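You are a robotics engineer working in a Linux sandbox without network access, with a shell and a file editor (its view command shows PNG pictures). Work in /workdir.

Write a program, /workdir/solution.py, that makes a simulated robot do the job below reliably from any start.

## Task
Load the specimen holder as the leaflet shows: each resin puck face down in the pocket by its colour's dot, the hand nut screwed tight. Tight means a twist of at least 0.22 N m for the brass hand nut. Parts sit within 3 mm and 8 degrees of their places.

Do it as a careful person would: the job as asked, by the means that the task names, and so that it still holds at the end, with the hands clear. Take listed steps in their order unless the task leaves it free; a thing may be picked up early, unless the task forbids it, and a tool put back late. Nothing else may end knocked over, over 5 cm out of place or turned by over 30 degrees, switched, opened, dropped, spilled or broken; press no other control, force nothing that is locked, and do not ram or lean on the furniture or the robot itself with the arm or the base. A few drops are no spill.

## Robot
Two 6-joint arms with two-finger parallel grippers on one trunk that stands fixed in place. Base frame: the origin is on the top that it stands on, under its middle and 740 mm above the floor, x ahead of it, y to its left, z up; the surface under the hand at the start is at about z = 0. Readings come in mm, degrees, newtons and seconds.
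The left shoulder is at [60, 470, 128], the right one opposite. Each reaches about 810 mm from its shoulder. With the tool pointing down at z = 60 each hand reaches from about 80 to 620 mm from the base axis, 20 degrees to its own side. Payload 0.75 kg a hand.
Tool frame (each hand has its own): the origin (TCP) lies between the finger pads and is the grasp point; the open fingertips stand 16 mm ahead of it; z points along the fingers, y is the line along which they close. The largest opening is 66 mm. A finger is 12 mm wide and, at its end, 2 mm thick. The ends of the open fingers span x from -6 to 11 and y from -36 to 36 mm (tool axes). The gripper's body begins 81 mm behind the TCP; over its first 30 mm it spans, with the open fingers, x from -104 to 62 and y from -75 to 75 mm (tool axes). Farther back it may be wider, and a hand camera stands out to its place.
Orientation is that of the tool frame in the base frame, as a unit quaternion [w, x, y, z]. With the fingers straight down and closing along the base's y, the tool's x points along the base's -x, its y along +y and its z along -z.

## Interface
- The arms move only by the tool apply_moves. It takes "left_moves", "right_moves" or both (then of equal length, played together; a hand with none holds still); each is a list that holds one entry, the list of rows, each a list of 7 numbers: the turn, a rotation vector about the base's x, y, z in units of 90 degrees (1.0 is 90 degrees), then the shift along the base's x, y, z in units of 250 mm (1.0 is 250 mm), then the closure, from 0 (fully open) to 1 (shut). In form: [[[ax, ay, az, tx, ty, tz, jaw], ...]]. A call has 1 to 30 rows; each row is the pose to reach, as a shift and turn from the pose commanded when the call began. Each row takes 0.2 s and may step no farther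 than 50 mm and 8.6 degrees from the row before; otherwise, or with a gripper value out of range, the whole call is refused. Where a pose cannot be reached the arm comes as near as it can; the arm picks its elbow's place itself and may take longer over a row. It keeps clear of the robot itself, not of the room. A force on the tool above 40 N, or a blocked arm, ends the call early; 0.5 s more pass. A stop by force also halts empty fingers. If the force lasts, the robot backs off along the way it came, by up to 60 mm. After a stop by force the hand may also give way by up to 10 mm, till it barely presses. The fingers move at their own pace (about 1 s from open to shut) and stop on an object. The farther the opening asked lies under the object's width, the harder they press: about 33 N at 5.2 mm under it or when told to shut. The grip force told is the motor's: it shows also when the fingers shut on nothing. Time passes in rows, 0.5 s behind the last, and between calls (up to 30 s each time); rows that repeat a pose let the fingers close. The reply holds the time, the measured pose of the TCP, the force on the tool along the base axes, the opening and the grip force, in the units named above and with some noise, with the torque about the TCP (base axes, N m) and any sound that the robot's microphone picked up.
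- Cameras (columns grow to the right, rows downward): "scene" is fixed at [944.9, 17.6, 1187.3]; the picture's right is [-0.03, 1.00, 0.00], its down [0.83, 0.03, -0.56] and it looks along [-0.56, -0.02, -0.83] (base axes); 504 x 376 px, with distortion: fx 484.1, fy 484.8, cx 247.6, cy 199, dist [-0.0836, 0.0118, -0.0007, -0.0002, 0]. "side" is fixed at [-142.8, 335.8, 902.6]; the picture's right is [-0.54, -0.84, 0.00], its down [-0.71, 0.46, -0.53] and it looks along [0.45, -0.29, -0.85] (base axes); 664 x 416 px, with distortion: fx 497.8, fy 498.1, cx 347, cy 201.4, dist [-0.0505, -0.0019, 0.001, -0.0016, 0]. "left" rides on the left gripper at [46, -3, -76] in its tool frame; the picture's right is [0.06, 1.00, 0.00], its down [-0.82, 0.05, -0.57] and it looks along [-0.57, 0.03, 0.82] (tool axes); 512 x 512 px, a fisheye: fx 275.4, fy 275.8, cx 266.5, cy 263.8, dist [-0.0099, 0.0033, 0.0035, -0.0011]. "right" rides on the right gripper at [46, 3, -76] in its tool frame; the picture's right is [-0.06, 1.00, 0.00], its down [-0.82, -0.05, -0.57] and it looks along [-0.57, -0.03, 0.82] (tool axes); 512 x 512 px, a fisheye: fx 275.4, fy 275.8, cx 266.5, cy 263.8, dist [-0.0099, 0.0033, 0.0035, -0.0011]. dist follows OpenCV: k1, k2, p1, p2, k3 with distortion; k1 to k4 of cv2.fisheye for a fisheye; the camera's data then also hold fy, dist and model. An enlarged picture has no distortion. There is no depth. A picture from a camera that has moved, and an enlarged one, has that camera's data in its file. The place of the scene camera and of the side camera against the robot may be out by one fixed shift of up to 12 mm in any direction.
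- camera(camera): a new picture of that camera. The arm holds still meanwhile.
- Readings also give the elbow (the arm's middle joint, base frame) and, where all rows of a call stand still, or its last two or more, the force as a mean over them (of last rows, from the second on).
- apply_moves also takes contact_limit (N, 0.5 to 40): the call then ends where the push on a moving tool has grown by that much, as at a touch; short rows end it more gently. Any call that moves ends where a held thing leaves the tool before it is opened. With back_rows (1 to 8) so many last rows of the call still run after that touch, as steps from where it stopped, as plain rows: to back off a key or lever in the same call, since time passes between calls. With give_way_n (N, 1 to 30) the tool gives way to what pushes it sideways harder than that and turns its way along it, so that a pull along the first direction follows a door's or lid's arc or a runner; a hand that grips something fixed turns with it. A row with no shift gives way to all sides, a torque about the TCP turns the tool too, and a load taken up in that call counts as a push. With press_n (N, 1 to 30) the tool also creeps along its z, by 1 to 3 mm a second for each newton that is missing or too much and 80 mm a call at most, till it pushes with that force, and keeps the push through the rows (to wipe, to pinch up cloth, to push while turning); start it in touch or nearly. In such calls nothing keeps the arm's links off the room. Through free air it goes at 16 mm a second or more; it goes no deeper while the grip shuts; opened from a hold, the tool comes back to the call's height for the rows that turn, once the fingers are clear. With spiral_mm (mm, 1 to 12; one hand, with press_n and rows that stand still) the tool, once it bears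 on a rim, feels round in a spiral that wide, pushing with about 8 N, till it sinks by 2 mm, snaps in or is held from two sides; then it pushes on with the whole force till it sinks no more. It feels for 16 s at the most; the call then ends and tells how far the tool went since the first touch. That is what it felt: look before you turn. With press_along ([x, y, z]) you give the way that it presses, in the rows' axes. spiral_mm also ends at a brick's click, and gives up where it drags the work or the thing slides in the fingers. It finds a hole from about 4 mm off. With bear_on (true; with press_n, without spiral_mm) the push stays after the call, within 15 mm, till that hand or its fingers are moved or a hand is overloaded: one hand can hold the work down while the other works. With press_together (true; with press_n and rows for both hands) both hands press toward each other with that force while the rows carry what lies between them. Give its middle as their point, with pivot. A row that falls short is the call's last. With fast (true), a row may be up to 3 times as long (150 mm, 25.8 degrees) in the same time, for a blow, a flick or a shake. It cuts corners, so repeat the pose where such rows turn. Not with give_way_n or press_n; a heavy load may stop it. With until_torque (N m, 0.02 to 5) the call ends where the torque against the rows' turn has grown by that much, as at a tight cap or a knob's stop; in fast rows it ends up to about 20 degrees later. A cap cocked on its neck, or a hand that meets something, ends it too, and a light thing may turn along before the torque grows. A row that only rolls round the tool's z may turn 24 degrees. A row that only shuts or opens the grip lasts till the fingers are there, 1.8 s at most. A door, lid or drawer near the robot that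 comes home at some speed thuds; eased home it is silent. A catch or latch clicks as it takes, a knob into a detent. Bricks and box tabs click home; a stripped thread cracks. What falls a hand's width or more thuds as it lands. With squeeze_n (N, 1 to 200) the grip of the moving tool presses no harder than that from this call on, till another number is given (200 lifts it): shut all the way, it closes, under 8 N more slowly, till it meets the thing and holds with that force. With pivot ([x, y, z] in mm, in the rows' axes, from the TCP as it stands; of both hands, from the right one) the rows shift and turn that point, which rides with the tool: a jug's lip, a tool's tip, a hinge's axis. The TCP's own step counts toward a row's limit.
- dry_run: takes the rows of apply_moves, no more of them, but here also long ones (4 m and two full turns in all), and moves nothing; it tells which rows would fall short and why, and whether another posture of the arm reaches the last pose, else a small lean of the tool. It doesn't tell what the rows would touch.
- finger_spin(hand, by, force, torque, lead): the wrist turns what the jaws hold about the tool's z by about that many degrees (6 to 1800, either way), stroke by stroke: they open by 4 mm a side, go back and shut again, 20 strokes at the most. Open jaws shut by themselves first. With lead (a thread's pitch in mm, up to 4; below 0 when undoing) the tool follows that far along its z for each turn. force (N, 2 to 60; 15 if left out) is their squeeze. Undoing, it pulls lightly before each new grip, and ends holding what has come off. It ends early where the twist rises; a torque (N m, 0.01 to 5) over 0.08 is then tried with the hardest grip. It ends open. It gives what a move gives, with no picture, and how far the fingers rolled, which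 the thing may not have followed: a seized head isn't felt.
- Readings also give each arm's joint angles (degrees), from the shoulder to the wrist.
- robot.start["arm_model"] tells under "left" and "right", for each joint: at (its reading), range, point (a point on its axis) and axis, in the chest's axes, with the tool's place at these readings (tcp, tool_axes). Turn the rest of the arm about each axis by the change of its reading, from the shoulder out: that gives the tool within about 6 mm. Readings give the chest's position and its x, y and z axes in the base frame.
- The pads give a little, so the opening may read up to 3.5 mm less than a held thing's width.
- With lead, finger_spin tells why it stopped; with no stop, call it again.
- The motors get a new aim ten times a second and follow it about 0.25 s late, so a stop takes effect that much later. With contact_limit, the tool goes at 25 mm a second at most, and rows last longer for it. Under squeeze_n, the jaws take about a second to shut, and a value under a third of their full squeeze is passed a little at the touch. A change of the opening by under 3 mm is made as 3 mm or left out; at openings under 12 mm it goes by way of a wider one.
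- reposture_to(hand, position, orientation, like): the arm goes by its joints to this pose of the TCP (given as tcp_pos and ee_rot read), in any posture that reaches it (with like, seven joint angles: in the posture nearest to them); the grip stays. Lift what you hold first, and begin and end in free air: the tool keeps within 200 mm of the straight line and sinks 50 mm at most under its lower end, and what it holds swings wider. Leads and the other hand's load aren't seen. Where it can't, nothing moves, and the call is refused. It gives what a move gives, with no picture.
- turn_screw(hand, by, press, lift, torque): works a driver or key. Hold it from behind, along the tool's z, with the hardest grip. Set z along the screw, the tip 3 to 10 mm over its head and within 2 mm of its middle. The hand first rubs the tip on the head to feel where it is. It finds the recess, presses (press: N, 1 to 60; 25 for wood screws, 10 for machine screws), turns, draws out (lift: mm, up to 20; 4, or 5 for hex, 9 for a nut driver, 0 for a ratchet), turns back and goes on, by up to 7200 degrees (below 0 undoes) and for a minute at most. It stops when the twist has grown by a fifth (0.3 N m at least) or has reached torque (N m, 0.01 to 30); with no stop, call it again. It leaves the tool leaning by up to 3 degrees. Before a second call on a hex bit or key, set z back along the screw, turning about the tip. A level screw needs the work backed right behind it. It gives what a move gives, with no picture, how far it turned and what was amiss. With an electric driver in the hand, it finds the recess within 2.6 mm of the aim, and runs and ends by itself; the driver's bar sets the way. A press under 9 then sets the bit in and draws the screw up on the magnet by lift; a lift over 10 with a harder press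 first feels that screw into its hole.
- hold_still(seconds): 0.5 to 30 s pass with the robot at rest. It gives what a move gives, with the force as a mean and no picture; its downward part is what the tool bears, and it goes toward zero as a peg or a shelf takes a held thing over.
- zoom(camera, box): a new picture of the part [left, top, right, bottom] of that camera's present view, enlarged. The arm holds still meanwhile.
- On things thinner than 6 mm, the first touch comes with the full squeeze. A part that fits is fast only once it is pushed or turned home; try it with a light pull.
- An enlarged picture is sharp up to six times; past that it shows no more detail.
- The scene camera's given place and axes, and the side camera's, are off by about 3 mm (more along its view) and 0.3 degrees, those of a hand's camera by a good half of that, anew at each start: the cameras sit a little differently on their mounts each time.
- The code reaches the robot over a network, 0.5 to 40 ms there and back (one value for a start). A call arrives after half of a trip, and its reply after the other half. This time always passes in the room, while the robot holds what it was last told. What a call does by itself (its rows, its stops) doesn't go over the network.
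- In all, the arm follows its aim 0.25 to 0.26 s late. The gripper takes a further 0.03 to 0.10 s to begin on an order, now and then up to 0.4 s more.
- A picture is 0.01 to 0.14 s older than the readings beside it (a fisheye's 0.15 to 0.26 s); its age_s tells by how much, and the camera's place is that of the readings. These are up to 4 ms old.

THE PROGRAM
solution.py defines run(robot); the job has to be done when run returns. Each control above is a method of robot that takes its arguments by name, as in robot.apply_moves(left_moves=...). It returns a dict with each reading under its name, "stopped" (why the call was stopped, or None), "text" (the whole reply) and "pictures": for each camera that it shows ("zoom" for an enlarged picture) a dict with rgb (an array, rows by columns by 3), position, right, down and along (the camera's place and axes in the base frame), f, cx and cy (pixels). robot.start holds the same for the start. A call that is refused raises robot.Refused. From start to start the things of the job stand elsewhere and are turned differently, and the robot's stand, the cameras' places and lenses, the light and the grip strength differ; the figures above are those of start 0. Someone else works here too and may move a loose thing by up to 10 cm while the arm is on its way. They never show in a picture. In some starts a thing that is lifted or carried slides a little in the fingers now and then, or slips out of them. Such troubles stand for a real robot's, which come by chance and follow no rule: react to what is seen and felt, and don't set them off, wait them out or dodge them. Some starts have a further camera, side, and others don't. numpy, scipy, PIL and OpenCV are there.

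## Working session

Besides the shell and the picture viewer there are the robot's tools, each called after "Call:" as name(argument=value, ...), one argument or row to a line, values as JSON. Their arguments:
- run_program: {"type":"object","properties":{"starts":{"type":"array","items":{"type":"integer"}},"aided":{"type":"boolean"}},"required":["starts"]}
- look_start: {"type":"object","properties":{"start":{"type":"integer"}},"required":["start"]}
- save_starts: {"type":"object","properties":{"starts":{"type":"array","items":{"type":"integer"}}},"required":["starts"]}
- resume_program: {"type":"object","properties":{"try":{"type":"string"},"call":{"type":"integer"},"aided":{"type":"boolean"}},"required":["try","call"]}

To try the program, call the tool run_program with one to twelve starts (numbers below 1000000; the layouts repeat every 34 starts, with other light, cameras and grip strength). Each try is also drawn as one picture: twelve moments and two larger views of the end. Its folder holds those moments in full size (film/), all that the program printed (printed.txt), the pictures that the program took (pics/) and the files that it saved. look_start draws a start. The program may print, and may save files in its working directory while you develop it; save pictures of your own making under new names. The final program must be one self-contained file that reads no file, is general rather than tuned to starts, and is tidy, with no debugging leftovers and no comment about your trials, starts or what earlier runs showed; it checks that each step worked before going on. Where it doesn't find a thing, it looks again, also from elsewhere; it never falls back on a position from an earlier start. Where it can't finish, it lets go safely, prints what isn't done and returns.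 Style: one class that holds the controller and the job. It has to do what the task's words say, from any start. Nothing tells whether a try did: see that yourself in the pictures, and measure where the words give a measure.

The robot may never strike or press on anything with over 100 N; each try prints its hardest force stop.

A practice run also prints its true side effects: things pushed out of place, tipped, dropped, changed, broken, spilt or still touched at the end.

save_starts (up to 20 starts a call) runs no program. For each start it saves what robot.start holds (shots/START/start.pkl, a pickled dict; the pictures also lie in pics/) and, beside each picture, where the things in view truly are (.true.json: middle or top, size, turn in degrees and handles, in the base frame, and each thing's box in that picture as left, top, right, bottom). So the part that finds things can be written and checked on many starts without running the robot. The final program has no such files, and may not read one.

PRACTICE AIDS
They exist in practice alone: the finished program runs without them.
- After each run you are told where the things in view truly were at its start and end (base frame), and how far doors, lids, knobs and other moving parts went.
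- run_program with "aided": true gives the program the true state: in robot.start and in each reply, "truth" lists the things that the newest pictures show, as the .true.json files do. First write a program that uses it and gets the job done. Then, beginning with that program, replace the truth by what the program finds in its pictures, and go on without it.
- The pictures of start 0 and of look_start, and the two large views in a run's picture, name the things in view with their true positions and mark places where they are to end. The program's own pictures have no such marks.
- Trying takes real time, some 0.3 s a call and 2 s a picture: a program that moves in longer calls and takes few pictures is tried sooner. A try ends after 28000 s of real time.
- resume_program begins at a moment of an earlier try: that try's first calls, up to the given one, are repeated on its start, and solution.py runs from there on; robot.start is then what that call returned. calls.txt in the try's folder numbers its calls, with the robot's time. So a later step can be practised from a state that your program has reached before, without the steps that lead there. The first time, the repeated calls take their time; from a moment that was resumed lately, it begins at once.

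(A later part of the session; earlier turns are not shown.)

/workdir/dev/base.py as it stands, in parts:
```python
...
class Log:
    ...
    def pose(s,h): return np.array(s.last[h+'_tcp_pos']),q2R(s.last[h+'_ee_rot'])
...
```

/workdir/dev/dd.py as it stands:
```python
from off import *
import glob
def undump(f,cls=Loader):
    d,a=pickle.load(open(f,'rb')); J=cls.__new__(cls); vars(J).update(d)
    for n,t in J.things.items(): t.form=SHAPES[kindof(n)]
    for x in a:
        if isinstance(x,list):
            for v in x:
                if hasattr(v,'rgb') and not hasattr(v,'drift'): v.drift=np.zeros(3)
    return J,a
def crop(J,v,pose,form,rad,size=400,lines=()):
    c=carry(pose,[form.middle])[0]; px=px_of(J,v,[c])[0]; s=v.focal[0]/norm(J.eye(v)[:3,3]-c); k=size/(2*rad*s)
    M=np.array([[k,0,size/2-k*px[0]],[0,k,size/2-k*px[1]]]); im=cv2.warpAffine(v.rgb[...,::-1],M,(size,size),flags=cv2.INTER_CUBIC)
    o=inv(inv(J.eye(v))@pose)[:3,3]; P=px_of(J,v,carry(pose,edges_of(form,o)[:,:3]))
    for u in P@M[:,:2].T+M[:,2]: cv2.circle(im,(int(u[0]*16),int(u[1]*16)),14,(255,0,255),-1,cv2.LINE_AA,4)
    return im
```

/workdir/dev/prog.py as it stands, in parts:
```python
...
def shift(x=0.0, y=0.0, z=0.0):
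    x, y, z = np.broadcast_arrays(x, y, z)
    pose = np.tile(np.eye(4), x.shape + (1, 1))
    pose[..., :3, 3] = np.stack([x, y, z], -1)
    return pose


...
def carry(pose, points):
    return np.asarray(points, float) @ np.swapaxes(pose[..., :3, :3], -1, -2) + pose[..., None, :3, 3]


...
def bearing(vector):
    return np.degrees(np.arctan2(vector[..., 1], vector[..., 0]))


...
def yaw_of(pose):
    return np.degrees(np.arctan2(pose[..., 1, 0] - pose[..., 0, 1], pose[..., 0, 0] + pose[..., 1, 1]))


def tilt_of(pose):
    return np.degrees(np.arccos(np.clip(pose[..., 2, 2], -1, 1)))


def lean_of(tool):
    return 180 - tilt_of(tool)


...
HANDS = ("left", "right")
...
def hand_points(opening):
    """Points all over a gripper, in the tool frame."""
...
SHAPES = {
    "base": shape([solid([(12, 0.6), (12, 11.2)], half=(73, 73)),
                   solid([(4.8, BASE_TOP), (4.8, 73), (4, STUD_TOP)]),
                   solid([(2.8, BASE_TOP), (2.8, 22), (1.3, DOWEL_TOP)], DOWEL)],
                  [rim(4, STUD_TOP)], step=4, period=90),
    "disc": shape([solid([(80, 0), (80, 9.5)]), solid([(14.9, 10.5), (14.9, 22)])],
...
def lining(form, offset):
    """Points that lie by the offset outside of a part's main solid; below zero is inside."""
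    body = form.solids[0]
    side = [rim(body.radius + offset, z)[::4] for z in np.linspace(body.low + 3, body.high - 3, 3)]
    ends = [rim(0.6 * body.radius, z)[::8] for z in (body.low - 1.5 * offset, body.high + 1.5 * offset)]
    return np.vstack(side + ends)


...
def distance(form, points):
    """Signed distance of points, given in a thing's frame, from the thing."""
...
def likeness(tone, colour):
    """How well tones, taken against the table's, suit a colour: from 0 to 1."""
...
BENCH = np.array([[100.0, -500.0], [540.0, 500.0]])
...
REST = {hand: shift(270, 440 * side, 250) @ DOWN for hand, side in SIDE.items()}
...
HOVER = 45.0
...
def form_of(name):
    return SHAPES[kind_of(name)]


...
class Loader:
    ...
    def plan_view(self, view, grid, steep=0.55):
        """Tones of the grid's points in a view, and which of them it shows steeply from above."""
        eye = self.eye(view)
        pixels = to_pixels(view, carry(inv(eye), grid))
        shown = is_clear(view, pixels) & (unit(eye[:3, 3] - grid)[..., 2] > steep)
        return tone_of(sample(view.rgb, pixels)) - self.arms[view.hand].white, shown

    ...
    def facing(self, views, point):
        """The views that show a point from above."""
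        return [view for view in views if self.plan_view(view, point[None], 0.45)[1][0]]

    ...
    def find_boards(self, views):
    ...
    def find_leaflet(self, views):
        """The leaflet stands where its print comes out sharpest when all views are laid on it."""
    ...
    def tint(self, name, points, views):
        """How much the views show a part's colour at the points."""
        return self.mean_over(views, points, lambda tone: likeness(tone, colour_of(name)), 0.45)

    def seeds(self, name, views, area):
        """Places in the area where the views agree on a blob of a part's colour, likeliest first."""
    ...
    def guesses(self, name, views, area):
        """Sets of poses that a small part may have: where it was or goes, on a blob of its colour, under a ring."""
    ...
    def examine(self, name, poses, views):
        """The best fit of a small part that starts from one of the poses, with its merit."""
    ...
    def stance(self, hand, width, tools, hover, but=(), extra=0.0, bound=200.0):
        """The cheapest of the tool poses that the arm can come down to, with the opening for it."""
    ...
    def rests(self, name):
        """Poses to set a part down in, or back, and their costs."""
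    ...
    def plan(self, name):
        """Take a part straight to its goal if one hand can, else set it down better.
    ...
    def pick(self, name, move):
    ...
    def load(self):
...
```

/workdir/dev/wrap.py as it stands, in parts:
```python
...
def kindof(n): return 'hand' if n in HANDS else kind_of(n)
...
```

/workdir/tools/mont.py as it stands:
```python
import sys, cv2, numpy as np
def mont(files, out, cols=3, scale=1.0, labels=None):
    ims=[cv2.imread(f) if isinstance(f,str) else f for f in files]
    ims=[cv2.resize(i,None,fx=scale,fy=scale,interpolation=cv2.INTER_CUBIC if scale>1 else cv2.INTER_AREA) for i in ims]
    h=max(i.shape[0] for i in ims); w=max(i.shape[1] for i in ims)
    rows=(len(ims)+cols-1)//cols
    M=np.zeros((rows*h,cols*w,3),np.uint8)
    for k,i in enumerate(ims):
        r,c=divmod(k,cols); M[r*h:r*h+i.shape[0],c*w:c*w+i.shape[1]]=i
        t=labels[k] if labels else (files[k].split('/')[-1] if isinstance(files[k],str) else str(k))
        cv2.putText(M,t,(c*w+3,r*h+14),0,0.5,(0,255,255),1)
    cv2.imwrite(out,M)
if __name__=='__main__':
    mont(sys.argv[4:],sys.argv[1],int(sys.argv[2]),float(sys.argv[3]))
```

```bash
cd /workdir; grep -A14 "^\[430\]" runs/024_start101/lower.txt; grep -A14 "^\[626\]" runs/024_start101/lower.txt; python3 tools/mont.py v/m.png 3 0.85 $(ls runs/024_start101/ov/041*firstpin_exam*) $(ls runs/024_start78/ov/051*secondpin_exam*); cd dev; cat > t24.py <<'EOF'
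from dd import *
J,a=undump('../runs/024_start101/st/0419_refit.pkl')
for n in ('left board','right board','base','leaflet','first pin','second pin','third pin'): print(n,J.things[n].pose[:3,3],'%.1f'%yaw_of(J.things[n].pose),J.things[n].pose[:3,2])
for h in HANDS: J.things[h].pose=REST[h]
m=J.plan('first pin'); t=m.pick.tool; print(t, m.grip.width,m.pick.opening)
P=hand_points(19); W=carry(t,P); need=1+0.06*(16-P[:,2])
for n,x in J.things.items():
    d=distance(x.form,carry(inv(x.pose),W)); k=(d-need).argmin(); 
    if d[k]<40: print(n,'%.1f'%d[k],P[k],W[k])
EOF
python3 t24.py
```

```text
[430] left () {'entry': 15}
[[  2.7  -0.  -42.6  -0.   -0.2  -0.3   0.   -0.3  -0.2   1.9]
 [  0.5   0.3 -28.1   0.1  -0.   -0.1  -3.    1.    0.2   3. ]
 [  0.2   0.5 -26.4   0.1  -0.   -0.1  -3.    1.   -0.1   1.3]
 [  0.1   0.6 -23.5   0.1  -0.   -0.1  -3.    0.9  -0.6   1.7]
 [  0.5  -0.  -20.2   0.2  -0.   -0.1  -3.    0.6   0.    2.1]
 [ -0.1  -0.3 -16.7   0.2   0.    0.1  -3.    1.1   0.4   1.6]
 [ -0.6  -0.2 -14.3   0.2  -0.   -0.   -3.    0.8   0.7   2.4]
 [ -0.8  -0.4 -12.1   0.3  -0.2  -0.4  -3.   -2.5   0.4   9.1]
 [ -0.9  -0.2 -12.    0.4  -0.2  -0.5  -1.5  -1.9   1.8  11.4]
 [ -0.5  -0.4 -12.2   0.3  -0.5  -0.5   6.    0.4  -0.6   2. ]]
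[485] left () {'entry': 15}
[[  1.3   0.3 -44.8  -0.1  -0.3  -0.3   0.   -1.5  -0.7   0.8]
 [ -0.4  -0.3 -30.7   0.    0.1   0.1  -3.    1.1   0.7   2.9]
 [ -0.4  -0.2 -27.1   0.1   0.1   0.1  -3.   -0.8   0.7   1.5]
[626] left () {'entry': 15}
[[  0.2  -0.  -43.   -0.1  -0.1  -0.3   0.   -0.2  -0.2   2.2]
 [  0.5  -0.1 -28.1   0.1  -0.2  -0.   -3.    0.7   0.    2.3]
 [  0.2  -0.  -25.2   0.1  -0.2  -0.   -3.    1.    0.4   1.9]
 [ -0.1   0.1 -22.9   0.2  -0.1  -0.   -3.    0.6   0.    1.2]
 [ -0.5   0.  -19.3   0.1  -0.2  -0.   -3.    0.7   0.9   2.2]
 [ -0.6   0.2 -16.5   0.1  -0.3  -0.1  -3.    0.4   0.9   2. ]
 [  0.3   0.3 -13.3   0.2  -0.2  -0.1  -3.    0.7  -0.1   2.5]
 [ -0.3   0.2  -9.9   0.2  -0.1   0.2  -5.   -1.5   0.7   6.5]
 [ -0.7   0.2  -9.6   0.7   0.1   0.2  -5.   -2.3   2.7  12.2]
 [ -0.7   0.3  -9.4   0.8   0.2   0.   -1.5  -4.2   3.3  14.6]
 [ -0.6   0.3  -9.6   0.7   0.   -0.3   6.   -0.2   1.7   9.6]]
[681] left () {'entry': 15}
[[  0.7  -0.6 -43.4   0.   -0.2  -0.5   0.    0.6   0.    1.9]
 [  0.6   0.2 -28.5  -0.2  -0.1   0.   -3.    0.7   1.2   2.5]
left board [328.55 226.51  -0.  ] 90.2 [-0.  0.  1.]
right board [ 326.31 -233.86   -0.  ] 92.2 [ 0. -0.  1.]
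base [269.9   -9.4    0.52] -179.6 [-0.  0.  1.]
leaflet [480. 116.   0.] 0.0 [-0.87  0.    0.5 ]
first pin [451.85 370.07   6.38] -74.4 [ 0.27 -0.96  0.  ]
second pin [313.78 314.69   8.17] -0.0 [ 0.   -0.02  1.  ]
third pin [302.53 342.48   5.87] 89.2 [ 0.01  1.   -0.04]
[[ -0.22   0.96   0.15 457.72]
 [  0.79   0.27  -0.56 348.96]
 [ -0.58  -0.    -0.82  20.63]
 [  0.     0.     0.     1.  ]] 12 19.0
left board 1.7 [ -3.38 -14.44   7.  ] [445.63 338.55  16.86]
leaflet 7.2 [ 0.  10.5 16. ] [470.3  342.89   7.56]
first pin 2.3 [ 0.  -8.2 16. ] [452.29 337.88   7.56]
```

View /workdir/v/m.png

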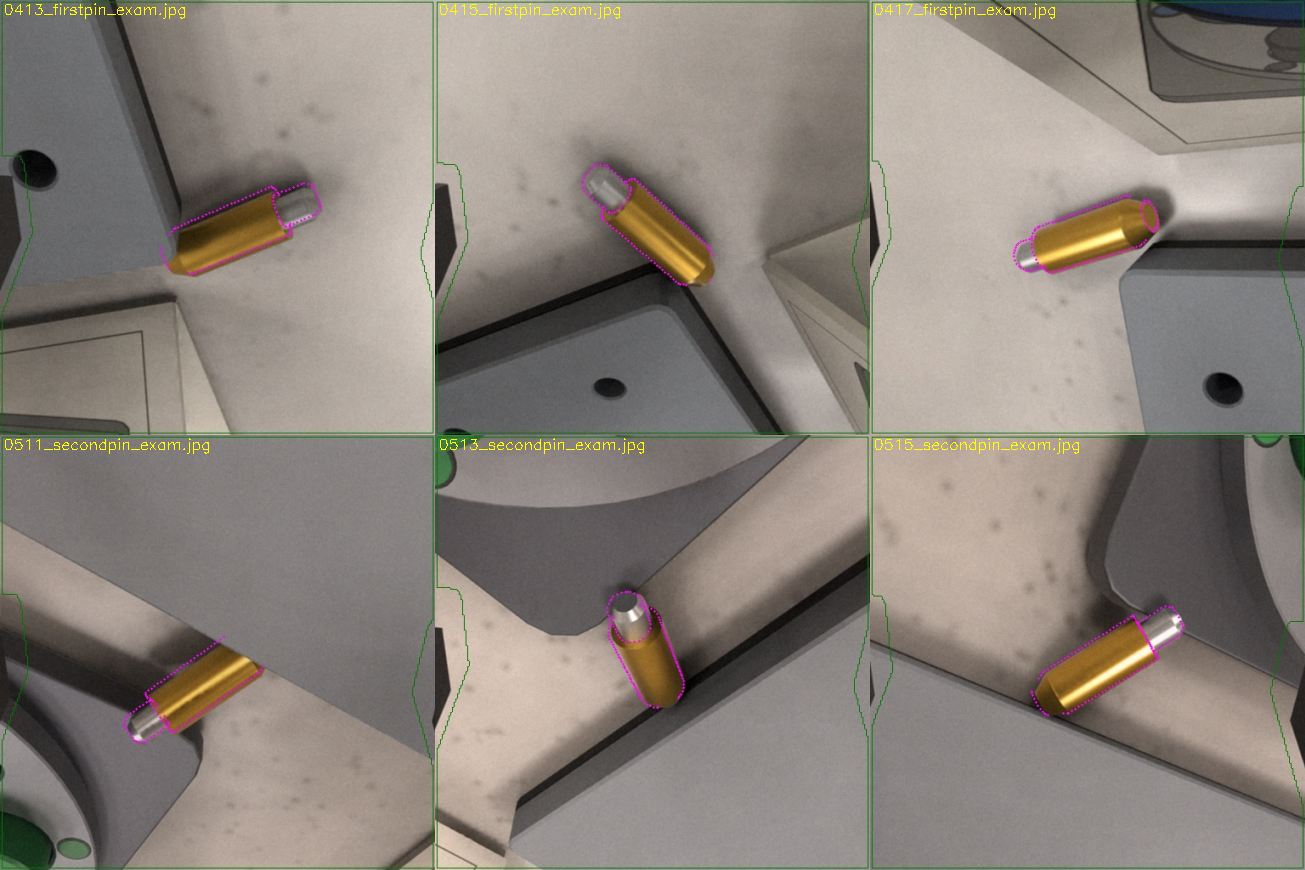

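```bash
cd /workdir; ls runs/024_start78/st/053*; cd dev; cat > t25.py <<'EOF'
from dd import *
d=pickle.load(open('../runs/024_start78/st/0532.pkl','rb')); J=Loader.__new__(Loader); vars(J).update(d)
for n,t in J.things.items(): t.form=SHAPES[kindof(n)]
arm=J.arms['left']; print(arm.held,arm.grip)
places,costs=J.rests(arm.held)
for lift in (0,2,4,6,10):
    st=J.stance('left',arm.width,shift(z=lift)@places@inv(arm.grip),HOVER,[arm.held],costs); print(lift,st and (st.cost,tilt_of(places[st.index]),lean_of(st.tool)))
EOF
python3 t25.py; cd ..; grep -n "SETBACK" -B3 runs/024_start92/dbg.txt | head -60 | cut -c1-170;  grep -n "SETBACK nut" -B6 -A8 runs/024_start70/dbg.txt | cut -c1-170; grep -n "SETBACK red" -B6 -A3 runs/024_start74/dbg.txt | cut -c1-170
```

```text
runs/024_start78/st/0532.pkl
second pin [[ 0.26  0.01 -0.97 27.82]
 [ 0.    1.    0.01 -0.2 ]
 [ 0.97 -0.    0.26  5.98]
 [ 0.    0.    0.    1.  ]]
0 None
2 (np.float64(72.8986891662786), np.float64(90.0), np.float64(14.925072850566323))
4 (np.float64(72.6085772397222), np.float64(90.0), np.float64(14.925072850566323))
6 (np.float64(72.59541825404027), np.float64(90.0), np.float64(14.925072850566323))
10 (np.float64(72.59512556038472), np.float64(90.0), np.float64(14.925072850566323))
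22-[63 t136 cpu31] held disc q0.75 [-0.7 -0.9  0.5] [ 0.2 -0.8 -0.3] T0.7 [-0.3 -0.1 -0.4  0.3  0.2  0.4]
23-[63 t136 cpu31] track base False q0.15 sh0.98 [-0.7  0.2  2.9  0.  -0.  -1.2]
24-[68 t146 cpu31] find_large base True [209.4 -72.2   0. ] T0.1
25:[69 t151 cpu31] SETBACK disc the hand cannot bring it over its place
26-[69 t151 cpu31] == work_on disc
27:[69 t151 cpu31] SETBACK disc the hand cannot bring it over its place
--
140-[468 t697 cpu58] lower () {'entry': 15} n12 end 0.6 [-0.3  0.5 -0.6 -0.2 -0.   0.1]
141-[469 t698 cpu58] shut 10.3 27.9
142-[473 t709 cpu59] held third pin q0.38 [-1.2 -1.3  0.6] [ 0.3 -0.4 -0. ] T0.2 
143:[473 t709 cpu59] SETBACK third pin it does not sit in the fingers as it should
144-[473 t709 cpu59] == work_on third pin
145-[475 t710 cpu59] held third pin q0.39 [-0.1 -1.2 -0.4] [ 0.8 -0.3 -0. ] T0.7 
146:[475 t710 cpu59] SETBACK third pin it does not sit in the fingers as it should
--
169-[584 t868 cpu67] lower () {'entry': 15} n13 end -0.4 [ 0.2 -0.3  0.4  0.4  0.   0.3]
170-[585 t869 cpu67] shut 10.8 28.1
171-[589 t876 cpu67] STOPPED apply_moves INJECTED drop at [339.9  20.  144.9]
172:[590 t877 cpu67] SETBACK first pin the left hand stopped: INJECTED drop at [339.9  20.  144.9]
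--
238-[730 t1087 cpu78] lower () {'entry': 15} n11 end 0.8 [ 0.1 -0.5 -0.8  0.1  0.  -0.1]
239-[731 t1088 cpu78] shut 29.7 27.9
240-[735 t1096 cpu78] STOPPED apply_moves INJECTED drop at [226.6 -79.5 129.2]
241:[736 t1097 cpu78] SETBACK plate the right hand stopped: INJECTED drop at [226.6 -79.5 129.2]
262-[735 t1039 cpu113] track disc True q0.80 sh0.09 [ 2.8  1.   0.  -0.   0.   0. ]
263-[735 t1039 cpu113] refit plate q0.77 sh0.83 [-1.9  1.9 -0.1] [-0.1  0.1 -0.2] T0.1
264-[735 t1039 cpu113] in place plate -0.1
265-[735 t1039 cpu113] == work_on nut
266-[742 t1057 cpu115] find nut n3 m0.64 q0.64 [-0.4 -5.3 -2.8] T87 
267-[744 t1061 cpu119] find nut n4 m0.60 q0.60 [-1.2 -5.3 -1.6] T92 
268:[744 t1061 cpu120] SETBACK nut neither hand can get at it
269-[776 t1132 cpu123] track plate True q0.70 sh5.84 [-2.2 -1.7 -0.5 -0.   0.1 -0.3]
270-[776 t1132 cpu127] find nut n14 m0.67 q0.94 [ 357.5 -422.6   27.5] T1 
271-[776 t1132 cpu127] == work_on nut
272-[780 t1143 cpu128] find nut n2 m0.96 q0.96 [-0.5  0.6  0.5] T0 
273-[780 t1143 cpu128] plan right final cost 0.1 (0.1 0.0) lean 0(-0) 0(+0) open 54.0 54.0
274-[782 t1147 cpu128] refit nut q0.92 sh1.00 [-0.  -0.1  0.2] [ 0. -0.  0.] T0.2
275-[794 t1157 cpu128] lower () {'entry': 15} n11 end 0.4 [-0.4  0.  -0.4  0.1  0.3  0.3]
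276-[795 t1159 cpu128] shut 35.2 33.0
37-[132 t254 cpu47] == work_on red puck
38-[137 t267 cpu47] find red puck n2 m0.94 q0.94 [-0.6  0.9  0.6] T0 face 1.1
39-[137 t267 cpu47] plan right final cost 0.4 (0.0 0.1) lean 0(+0) 0(+0) open 48.0 41.0
40-[139 t271 cpu47] refit red puck q0.81 sh1.00 [ 0.   0.3 -0. ] [-0.1 -0.  -0. ] T0.1
41-[152 t282 cpu47] lower () {'entry': 15} n12 end -0.2 [-0.2 -0.1  0.2  0.2  0.   0.2]
42-[153 t283 cpu48] shut 28.5 27.3
43:[156 t288 cpu48] SETBACK red puck it slipped out of the fingers
44-[189 t355 cpu50] track disc True q0.84 sh7.74 [-0.3 -0.3 -1.  -0.1 -0.  -0.5]
45-[189 t355 cpu50] track plate True q0.81 sh6.23 [ 0.2  0.   0.1  0.2  0.2 -0.1]
46-[189 t355 cpu56] find red puck n14 m0.81 q0.81 [ 477.9 -117.4   14.1] T85 face 0.9
```

```bash
cd /workdir; python3 tools/mont.py v/m.png 3 0.85 $(ls runs/024_start70/ov/07[34]*nut_exam*) $(ls runs/024_start92/ov/047*held*); grep -n "find nut" runs/024_start70/dbg.txt; sed -n 136,168p runs/024_start92/dbg.txt | cut -c1-160
```

```text
8:[37 t65 cpu31] find nut n16 m0.55 q0.94 [ 357.7 -422.5   27.4] T1 
217:[641 t887 cpu107] find nut n14 m0.44 q0.44 [522.7  -3.   71.7] T29 
266:[742 t1057 cpu115] find nut n3 m0.64 q0.64 [-0.4 -5.3 -2.8] T87 
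267:[744 t1061 cpu119] find nut n4 m0.60 q0.60 [-1.2 -5.3 -1.6] T92 
270:[776 t1132 cpu127] find nut n14 m0.67 q0.94 [ 357.5 -422.6   27.5] T1 
272:[780 t1143 cpu128] find nut n2 m0.96 q0.96 [-0.5  0.6  0.5] T0 
[449 t661 cpu56] find third pin n3 m0.55 q0.62 [ 31.9   1.2 -25.5] T90 
[452 t675 cpu58] find third pin n4 m0.57 q0.57 [ 31.1   0.9 -25.8] T90 
[452 t675 cpu58] plan left final cost 16.8 (3.2 3.5) lean 30(-30) 60(+60) open 30.0 19.0
[455 t685 cpu58] refit third pin q0.53 sh1.00 [-0.   0.7 -0.7] [-0.1 -0.  -0. ] T90.0
[468 t697 cpu58] lower () {'entry': 15} n12 end 0.6 [-0.3  0.5 -0.6 -0.2 -0.   0.1]
[469 t698 cpu58] shut 10.3 27.9
[473 t709 cpu59] held third pin q0.38 [-1.2 -1.3  0.6] [ 0.3 -0.4 -0. ] T0.2 
[473 t709 cpu59] SETBACK third pin it does not sit in the fingers as it should
[473 t709 cpu59] == work_on third pin
[475 t710 cpu59] held third pin q0.39 [-0.1 -1.2 -0.4] [ 0.8 -0.3 -0. ] T0.7 
[475 t710 cpu59] SETBACK third pin it does not sit in the fingers as it should
[489 t725 cpu60] lower () {'entry': 18, 'guided': True} n13 end 0.4 [ 0.5  0.9 -0.4 -0.1  0.2 -0.1]
[522 t792 cpu62] track disc True q0.81 sh5.68 [-0.1  0.1 -0.6  0.  -0.1  0.3]
[522 t792 cpu62] track plate True q0.83 sh6.28 [ 0.  -0.  -0.1  0.1 -0.1 -0. ]
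[522 t792 cpu65] == work_on second pin
[526 t802 cpu65] find second pin n2 m0.98 q0.98 [-0.2 -0.8  0.5] T0 
[526 t802 cpu65] plan left final cost 0.4 (0.0 0.4) lean 0(+0) 0(+0) open 30.0 19.0
[528 t807 cpu65] refit second pin q0.85 sh0.91 [-0.2  0.7  0.1] [-0.1  0.2 -0. ] T0.2
[541 t818 cpu65] lower () {'entry': 15} n12 end 0.9 [ 0.8 -0.  -0.9  0.2  0.1 -0. ]
[542 t820 cpu65] shut 10.6 28.2
[545 t826 cpu65] held second pin q0.95 [-0.  -0.7  0.6] [ 0.3 -0.  -0. ] T0.6 
[545 t826 cpu65] track disc True q0.80 sh0.40 [-0.4  0.3  0.3  0.  -0.  -0. ]
[551 t832 cpu65] lower () {} n6 end 0.4 [-0.3 -0.6 -0.4 -0.  -0.2  0.1]
[552 t832 cpu66] held second pin q0.92 [-0.   0.  -0.1] [-0.1  0.   0. ] T0.2 
[552 t832 cpu66] track disc True q0.73 sh0.25 [-0.1  0.3  0.2  0.   0.  -0. ]
[560 t838 cpu66] lower (9,) {'guided': True} n9 end 0.3 [ 0.1 -0.  -0.3  0.1 -0.1  0.2]
[564 t844 cpu66] track disc True q0.78 sh0.43 [-0.1 -0.2  0.2  0.  -0.   0.2]
[564 t844 cpu66] refit second pin q0.90 sh0.78 [ 0.5 -2.6 -0.8] [ 0.1 -2.8  0. ] T2.8
[564 t844 cpu66] in place second pin -0.9
[564 t844 cpu66] == work_on first pin
[568 t852 cpu66] find first pin n2 m0.95 q0.95 [ 0.8 -0.3  0.5] T0 
[568 t852 cpu67] plan left final cost 3.9 (0.9 1.5) lean 25(+25) 25(+25) open 30.0 19.0
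[570 t855 cpu67] refit first pin q0.97 sh0.85 [-0.7  0.   0.5] [ 0.1 -0.1  0. ] T0.3
```

View /workdir/v/m.png

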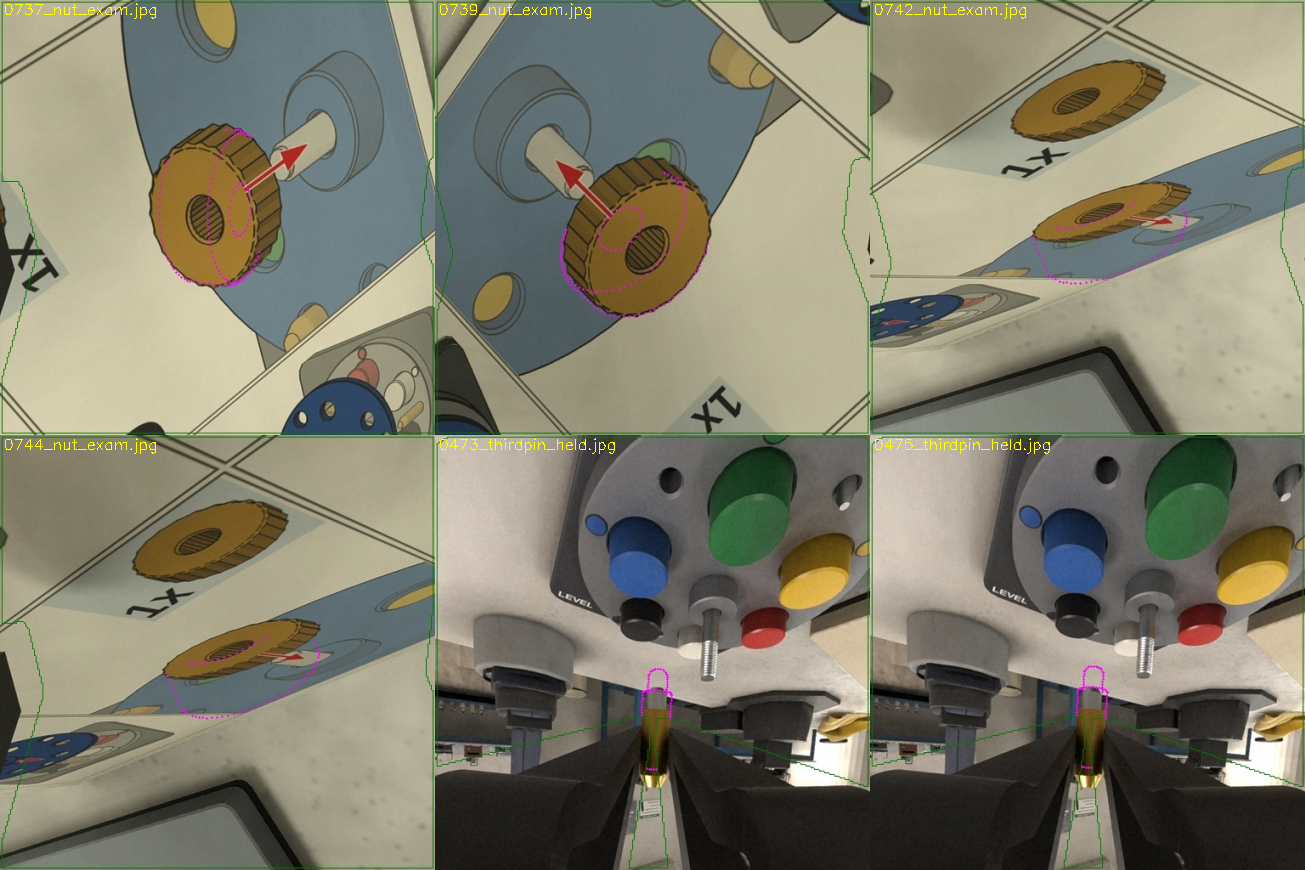

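```bash
cd /workdir/dev; cat > t26.py <<'EOF'
from dd import *
J,(views,)=undump('../runs/024_start70/st/0641_loose.pkl')
name='nut'; p=J.things[name].pose
J.find_boards(views); J.find_leaflet(views); print(J.things['leaflet'].pose[:3,3])
f=J.examine(name,[p],views); core=carry(f.pose,lining(form_of(name),-3)); V=J.facing(views,p[:3,3])
print(f.merit,f.quality,f.share,len(V),J.tint(name,core,V).mean())
for v in V:
    t,s=J.plan_view(v,core,0.45); print(v.hand,np.median(t[s],axis=0),bearing(np.median(t[s],axis=0)[1:]),likeness(t[s],'brass').mean())
del J.things[name]
print(J.seeds(name,views,BENCH))
for poses in J.guesses(name,views,BENCH):
    f=J.examine(name,poses,views); print(poses[0][:3,3],f.merit)
cv2.imwrite('../v/m.png',np.hstack([crop(J,v,p,form_of(name),40,260) for v in V]))
EOF
python3 t26.py; cd ..; grep -h "find nut n1[46]" runs/0{18,19,24}_*/dbg.txt | awk '{print $7,$8}' | sort | head -20 | tr '\n' ';'; python3 tools/mont.py v/m2.png 4 0.6 $(ls runs/024_start92/ov/04[45]*thirdpin_exam*); grep -n "third pin" runs/024_start92/dbg.txt | head -4
```

```text
[490. -64.   0.]
0.1191505002018786 0.4256087565357773 2.0 2 0.17518406
right [ 0.16 -0.01  0.26] 91.93798 0.2076766329400028
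right [ 0.2  -0.01  0.09] 99.09364 0.15145067837504134
[array([517.,  -5.,  72.]), array([ 511., -212.,   72.]), array([334., -77.,  48.]), array([ 346., -407.,   36.]), array([226., -62.,  36.]), array([ 358., -425.,   26.])]
[521.  -7.  62.] 0.4355295251586754
[ 519. -220.   60.] 0.2902753751654226
[334. -73.  28.] 0.2125471362784946
[ 354. -415.   20.] 0.39440119457838624
[218. -58.  28.] 0.19114660861267244
[ 358. -423.    8.] -0.05056356903691084
[ 357.9 -422.1   18. ] 0.1117803506508652
m0.38 q0.38;m0.44 q0.44;m0.52 q0.67;m0.55 q0.94;m0.65 q0.65;m0.67 q0.67;m0.67 q0.94;m0.71 q0.71;m0.73 q0.73;m0.74 q0.74;m0.75 q0.75;m0.76 q0.76;m0.77 q0.77;m0.78 q0.78;m0.79 q0.79;m0.80 q0.80;m0.80 q0.80;m0.80 q0.80;m0.80 q0.80;m0.80 q0.80;11:[37 t68 cpu29] find third pin n16 m0.92 q0.92 [462.4 280.1  32.2] T1 
134:[443 t643 cpu51] == work_on third pin
135:[447 t652 cpu54] find third pin n2 m0.40 q0.40 [ 33.8   1.  -24.6] T92 
136:[449 t661 cpu56] find third pin n3 m0.55 q0.62 [ 31.9   1.2 -25.5] T90 
```

View /workdir/v/m.png

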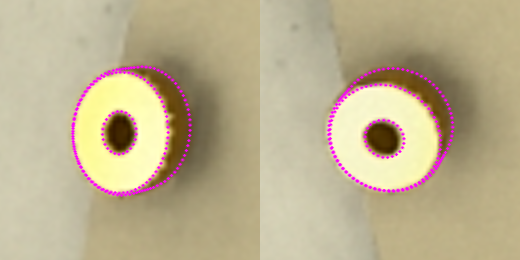

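View /workdir/v/m2.png

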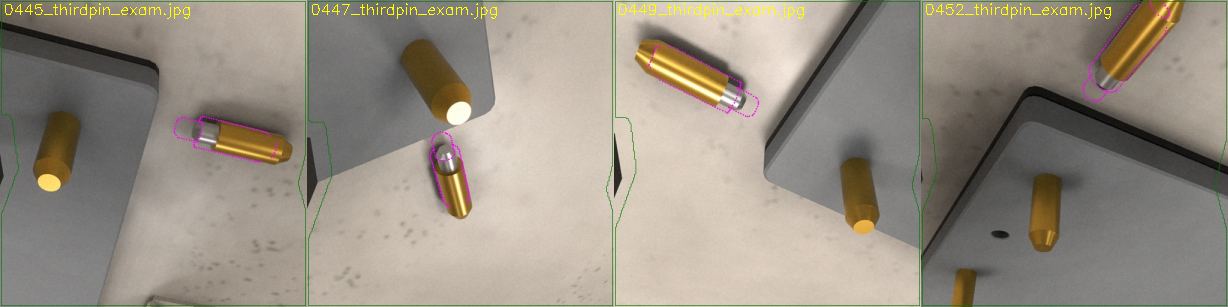

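```bash
cd /workdir; ls; wc -l src/*.py; cat /tmp/ed.py; cat src/b_shapes.py; cat src/d_class.py
```

```text
dev
pics
runs
shots
solution.py
src
start0
tools
v
  200 src/a_geometry.py
  152 src/b_shapes.py
  161 src/c_pictures.py
  136 src/d_class.py
  152 src/e_fit.py
  223 src/e_gind.py
  210 src/f_motion.py
  146 src/g_plan.py
  423 src/h_job.py
 1803 total
import re
def sub(f,a,b,n=1):
    p='/workdir/src/'+f; s=open(p).read(); assert s.count(a)==n,(f,a,s.count(a)); open(p,'w').write(s.replace(a,b))


# ------------------------------------------------------------------ the things

def rim(radius, z, at=(0, 0), half=(0, 0)):
    """Corners of a level circle or, with half sides, of a rectangle with round corners."""
    around = polar(1.0, np.arange(3.75, 360, 7.5))
    flat = np.add(at, radius * around + np.sign(around) * half)
    return np.column_stack([flat, np.full(len(flat), float(z))])


def solid(profile, at=(0, 0), half=(0, 0)):
    """A convex piece of a thing, given by (radius, z) pairs."""
    radii, heights = np.transpose(profile)
    return Record(at=np.array(at, float), half=np.array(half, float), radius=radii.max(),
                  low=heights.min(), high=heights.max(),
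                  cloud=np.vstack([rim(radius, z, at, half) for radius, z in profile]))


def trace(corners, step):
    """Evenly spaced points along a closed polygon, each with its tangent."""
    closed = np.vstack([corners, corners[:1]])
    sides = np.diff(closed, axis=0)
    run = np.r_[0, np.cumsum(norm(sides, axis=1))]
    count = max(10, int(run[-1] / step))
    places = (np.arange(count) + 0.5) * run[-1] / count
    index = np.searchsorted(run, places) - 1
    tangents = unit(sides[index])
    return np.hstack([closed[index] + tangents * (places - run[index])[:, None], tangents])


def shape(solids, above=(), below=(), holes=(), step=1.5, period=None, roughness=0.17):
    """A thing's solids, the lines that show from above and from below, and its through holes."""
    above = list(above) + [rim(radius, high, at) for at, radius, _, high in holes]
    lines = [np.vstack([np.zeros((0, 6))] + [trace(line, step) for line in side]) for side in (above, below)]
    bores = [Record(at=at, radius=radius, depth=high - low, edges=trace(rim(radius, low, at), step))
             for at, radius, low, high in holes if radius > 5]
    cloud = np.vstack([piece.cloud for piece in solids])
    return Record(solids=solids, above=lines[0], below=lines[1], bores=bores, step=step, period=period,
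                  roughness=roughness, cloud=cloud, reach=norm(cloud, axis=1).max(),
                  middle=np.array([0, 0, (solids[0].low + solids[0].high) / 2]))


POCKETS = polar(52, np.arange(0, 360, 60))
DOTS = polar(74, np.arange(0, 360, 60))
PIN_HOLES = polar(64, np.array([30, 150, 270]))
DOWEL = polar(68, 90)
BOARD_TOP, BASE_TOP, DOWEL_TOP, STUD_TOP = 18.0, 12.0, 28.2, 75.0
DISC_TOP, PUCK_HEIGHT, SPIGOT, PIN_HEIGHT, PLATE_HEIGHT = 10.0, 24.0, 9.0, 40.0, 20.0
THREAD, PITCH = 9.0, 1.5

SHAPES = {
    "base": shape([solid([(12, 0.6), (12, 11.2)], half=(73, 73)),
                   solid([(4.8, BASE_TOP), (4.8, 73), (4, STUD_TOP)]),
                   solid([(2.8, BASE_TOP), (2.8, 22), (1.3, DOWEL_TOP)], DOWEL)],
                  [rim(4, STUD_TOP)], step=4, period=90),
    "disc": shape([solid([(80, 0), (80, 9.5)]), solid([(14.9, 10.5), (14.9, 22)])],
                  [rim(79.8, 9.7), rim(14.3, 22), rim(5.3, 22.5)] + [rim(4.7, 10.1, at) for at in DOTS],
                  holes=[(at, 15.7, 0.2, 9.1) for at in POCKETS] + [(at, 4.3, 0, 9.3) for at in PIN_HOLES]
                  + [(DOWEL, 3.4, 0, 9.4)], step=4, period=60),
    "plate": shape([solid([(76, 0.75), (76, 5.25)]), solid([(14.8, 6.4), (14.8, 19.2)])],
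                   [rim(14.2, 19.4), rim(5.4, 19.5)],
                   holes=[(at, 8, 0.9, 5.1) for at in POCKETS] + [(at, 6.55, 0.9, 5.1) for at in PIN_HOLES],
                   step=4, period=60),
    "board": shape([solid([(8, 0), (8, BOARD_TOP)], half=(102, 117))],
                   [rim(8, BOARD_TOP, half=(102, 117))], step=8, period=180),
    "leaflet": shape([solid([(1, -25), (1, 8)], (152, 0), (152, 220))]),
    "trunk": shape([solid([(50, 0), (50, 1000)])]
                   + [solid([(105, 0), (105, 220)], shoulder[:2]) for shoulder in SHOULDER.values()]),
    "hand": shape([solid([(1, z[0]), (1, z[1])], (x.mean(), 0), (np.ptp(x) / 2, y[1])) for x, y, z in HAND_BOXES]
                  + [solid([(8, -74), (8, 10)], (3, 0), (4, 18))]),
    "puck": shape([solid([(14.1, 0), (15, 0.8), (15, PUCK_HEIGHT - 1), (14, PUCK_HEIGHT)])],
                  [rim(14, PUCK_HEIGHT), rim(15, PUCK_HEIGHT - 1)], [rim(14.1, 0), rim(15, 0.8)]),
    "pin": shape([solid([(6, SPIGOT), (6, 35.1), (3.5, PIN_HEIGHT)]), solid([(2.8, 0), (3.9, 1.5), (3.9, SPIGOT)])],
                 [rim(3.5, PIN_HEIGHT)], step=1),
    "nut": shape([solid([(17.3, 4), (18.1, 5), (18.1, 14.9), (17.3, 16)]), solid([(13, 0), (13, 4)])],
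                 [rim(17.3, 16), rim(6.1, 16)], [rim(13, 0), rim(6.1, 0)], roughness=0.35),
}

# How a part may rest: its slant, the span of headings, and how many of these are fitted.
POSTURES = {"puck": ((0, 1, 1), (45, 360, 4), (90, 180, 4)), "pin": ((0, 1, 1), (45, 360, 2), (90, 360, 2)),
            "nut": ((0, 1, 1), (30, 360, 2), (60, 360, 4), (90, 180, 4)),
            "plate": ((10, 360, 1), (22, 360, 1), (34, 360, 1), (46, 360, 1))}


def lining(form, offset):
    """Points that lie by the offset outside of a part's main solid; below zero is inside."""
    body = form.solids[0]
    side = [rim(body.radius + offset, z)[::4] for z in np.linspace(body.low + 3, body.high - 3, 3)]
    ends = [rim(0.6 * body.radius, z)[::8] for z in (body.low - 1.5 * offset, body.high + 1.5 * offset)]
    return np.vstack(side + ends)


def flipped(form, pose):
    return twisted(pose, np.array([0, 0, 0, 180, 0, 0]), form.middle)


def resting(form, slant):
    """The pose in which a small part, slanted so, touches the ground under the origin."""
    pose = turn("y", -slant) @ shift(*-form.middle)
    return shift(z=-carry(pose, form.cloud)[:, 2].min()) @ pose


def distance(form, points):
    """Signed distance of points, given in a thing's frame, from the thing."""
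    least = np.inf
    for piece in form.solids:
        aside = norm(np.maximum(abs(points[..., :2] - piece.at) - piece.half, 0), axis=-1) - piece.radius
        along = np.maximum(piece.low - points[..., 2], points[..., 2] - piece.high)
        least = np.minimum(least, np.hypot(np.maximum(aside, 0), np.maximum(along, 0))
                           + np.minimum(np.maximum(aside, along), 0))
    inside = np.flatnonzero(least < 0)
    for bore in form.bores:
        least[inside[norm(points[inside, :2] - bore.at, axis=1) < bore.radius]] = 0
    return least


def outline(piece, eye, step):
    """Points and tangents of a solid's silhouette as seen from the eye, in the thing's frame."""
    rays = piece.cloud - eye
    seen = rays @ across(rays.mean(0)).T
    flat = seen[:, :2] / np.maximum(seen[:, 2:], 1)
    return trace(piece.cloud[cv2.convexHull(np.float32(flat * 1e3), returnPoints=False)[:, 0]], step)


def behind(solids, points, eye, margin):
    """Which points the solids, grown by the margin, hide from the eye; all in the thing's frame."""
    rays = eye - points
    rays[abs(rays[:, 2]) < 1e-6, 2] = 1e-6
    hidden = np.zeros(len(points), bool)
    for piece in solids:
        ends = (np.array([[piece.low - margin], [piece.high + margin]]) - points[:, 2]) / rays[:, 2]
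        first, last = np.maximum(ends.min(0), 0), np.minimum(ends.max(0), 1)
        start = points[:, :2] - piece.at
        nearest = -(start * rays[:, :2]).sum(1) / ((rays[:, :2] ** 2).sum(1) + 1e-9)
        flat = start + np.minimum(np.maximum(nearest, first), last)[:, None] * rays[:, :2]
        gap = norm(np.maximum(abs(flat) - piece.half, 0), axis=1) - piece.radius
        hidden |= (first < last) & (gap < margin)
    return hidden


def edges_of(form, eye):
    """The edges of a shape that the eye sees when nothing else is in the way."""
    edges = np.vstack([outline(piece, eye, form.step) for piece in form.solids]
                      + [form.above[form.above[:, 2] < eye[2] - 8], form.below[form.below[:, 2] > eye[2] + 8]])
    found = [edges[~behind(form.solids, edges[:, :3], eye, -0.95)]]
    for bore in form.bores:
        rays = eye - bore.edges[:, :3]
        mouth = bore.edges[:, :3] + rays * bore.depth / np.maximum(rays[:, 2:], 1)
        found.append(bore.edges[(norm(mouth[:, :2] - bore.at, axis=1) < bore.radius - 1)
                                & ~behind(form.solids[1:], mouth, eye, 0)])
    return np.vstack(found)


# ------------------------------------------------------------------ the controller and the job

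BENCH = np.array([[100.0, -500.0], [540.0, 500.0]])
SURROUNDINGS = BENCH + [[-90, -120], [60, 120]]
LARGE = {"base": 0.0, "disc": BOARD_TOP, "plate": BOARD_TOP}

# Spread of an arm's unknown errors: joint zeros, the camera's seat, the foot's height and tilt.
ERROR_SPREAD = np.array([0.8, 0.6, 0.6, 2.5, 2.5, 2.5, 1.2, 1.2, 1.8, 0.15, 0.15, 0.15, 1, 0.25, 0.25])

# Survey poses of the left hand, mirrored for the right: x, y, z, yaw, lean ahead, lean aside.
SURVEY = [(340, 240, 215, 0, -10, 0), (400, 270, 180, 50, -15, 0), (330, 170, 130, -25, 10, 15),
          (330, 30, 190, -40, -5, 0), (290, 50, 170, -120, 5, 0), (230, 210, 190, -135, -15, 0),
          (260, 310, 170, -80, 0, 0), (330, 330, 200, 20, 10, 0)]
REST = {hand: shift(270, 440 * side, 250) @ DOWN for hand, side in SIDE.items()}

# Where the middle of a picture lies in the tool frame: for a close look, a wider one and one from afar.
CLOSE, WIDER, AFAR = np.array([[-26.0, 0, 78], [-56, 0, 148], [-205, 0, 135]])

PINS = ("first pin", "second pin", "third pin")
PUCKS = tuple(colour + " puck" for colour in COLOURS)
SMALL = PUCKS + ("nut",) + PINS
STAGES = (("disc",), PUCKS, PINS, ("plate",), ("nut",))

# For each kind of part: its width in the fingers, the heights at which it can be gripped, how far
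# ahead of the TCP that height may lie, how far the tool may lean from its axis to put it in, how far
# it slides in, and the slants to set it down at.
SLANTS = (0, 12, -12, 24, -24, 90, -90, 180)
HANDLING = {
    "disc": Record(width=30, heights=(17.5, 20), depths=(10, 12.5), lean=45, entry=63, slants=(0,)),
    "plate": Record(width=30, heights=(13.5, 16), depths=(10, 12.5), lean=45, entry=39, slants=(0,)),
    "puck": Record(width=30, heights=(17.5, 20, 12, 6.5), depths=(10, 12.5), lean=35, entry=10, slants=SLANTS),
    "pin": Record(width=12, heights=(27,), depths=(10, 12.5, 14.5), lean=60, entry=9, slants=(0, 90, -90)),
    "nut": Record(width=36, heights=(10,), depths=(10, 12.5), lean=35, entry=19, slants=SLANTS),
}
AROUND = turn("z", np.arange(0, 360, 15))
GAPS = np.array([9, 5.5, 3.5])
HOVER = 45.0
CONTACT = 6.5
TURNS_AT_A_PART = 10

# The nut's grip for screwing, the last joint's swing to each side, and the twists in N m at which
# a stroke stops, at which tightening ends, and from which on the nut counts as tight.
SCREW_GRIP = shift(z=10) @ DOWN @ shift(z=-8)
STROKE = 135.0
STROKE_STOP, FULL_TWIST, TIGHT = 0.25, 0.4, 0.3


def kind_of(name):
    return name.split()[-1]


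def form_of(name):
    return SHAPES[kind_of(name)]


def colour_of(name):
    return name.split()[0] if name in PUCKS else "blue" if name == "plate" else "brass"


def reaching(seat, depth):
    """The tool pose that comes down a seat's z and has the seat so far ahead of the TCP, between the pads."""
    return seat @ DOWN @ shift(-4, 0, -depth)


def best_of(fits, enough):
    """The first of the fits if its quality is enough, else the best of them all."""
    first = next(fits)
    return first if first.quality > enough else max([first, *fits], key=lambda fit: fit.quality)


class Setback(Exception):
    """A step that did not work out this time."""


class Loader:
    def __init__(self, robot):
        self.robot = robot
        self.reading = robot.start
        self.things = {}
        self.seated = ["base"]
        self.pockets = {}
        self.turns = Counter()
        self.scans = 0
        self.arms = {}
        for hand in HANDS:
            picture = robot.start["pictures"][hand]
            self.arms[hand] = Record(
                mount=inv(self.read_pose(hand)) @ self.picture_pose(picture), lens=lens_of(picture),
                size=len(picture["rgb"]), white=np.zeros(3, np.float32), error=np.zeros(len(ERROR_SPREAD)),
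                command=self.read_pose(hand), closure=0.0, width=0.0, held=None, grip=None, source=None)
            self.add(hand, "hand", self.tool(hand))
        self.add("trunk", "trunk", np.eye(4))

    # -------------------------------------------------------------- where the hands and cameras are

    def read_pose(self, hand):
        w, x, y, z = self.reading[hand + "_ee_rot"]
        return pose_of(Rotation.from_quat([x, y, z, w]), self.reading[hand + "_tcp_pos"])

    @staticmethod
    def picture_pose(picture):
        axes = np.column_stack([picture["right"], picture["down"], picture["along"]])
        return pose_of(Rotation.from_matrix(axes), picture["position"])

    def stand(self, hand):
        """Where the arm's foot truly is against where it is meant to be."""
        z, roll, pitch = self.arms[hand].error[12:]
        return twisted(np.eye(4), np.array([0, 0, z, roll, pitch, 0]), SHOULDER[hand])

    def true_pose(self, hand, joints):
        return self.stand(hand) @ forward(hand, joints + self.arms[hand].error[:6])

    def joints_for(self, hand, pose):
        """The joint readings at which the tool truly has this pose."""
        return inverse(hand, inv(self.stand(hand)) @ pose) - self.arms[hand].error[:6]

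    def joints(self, hand):
        return inverse(hand, self.read_pose(hand))

    def tool(self, hand):
        return self.true_pose(hand, self.joints(hand))

    def camera_seat(self, hand):
        return self.arms[hand].mount @ from_twist(self.arms[hand].error[6:12])

    def eye(self, view):
        return shift(*view.drift) @ self.true_pose(view.hand, view.joints) @ self.camera_seat(view.hand)

    def make_view(self, hand, picture):
        tool = self.picture_pose(picture) @ inv(self.arms[hand].mount)
        view = Record(hand=hand, rgb=picture["rgb"], joints=inverse(hand, tool), drift=np.zeros(3),
                      mount=self.camera_seat(hand), **vars(lens_of(picture)))
        view.clear = clear_pixels(view, self.reading[hand + "_opening"])
        return view
```

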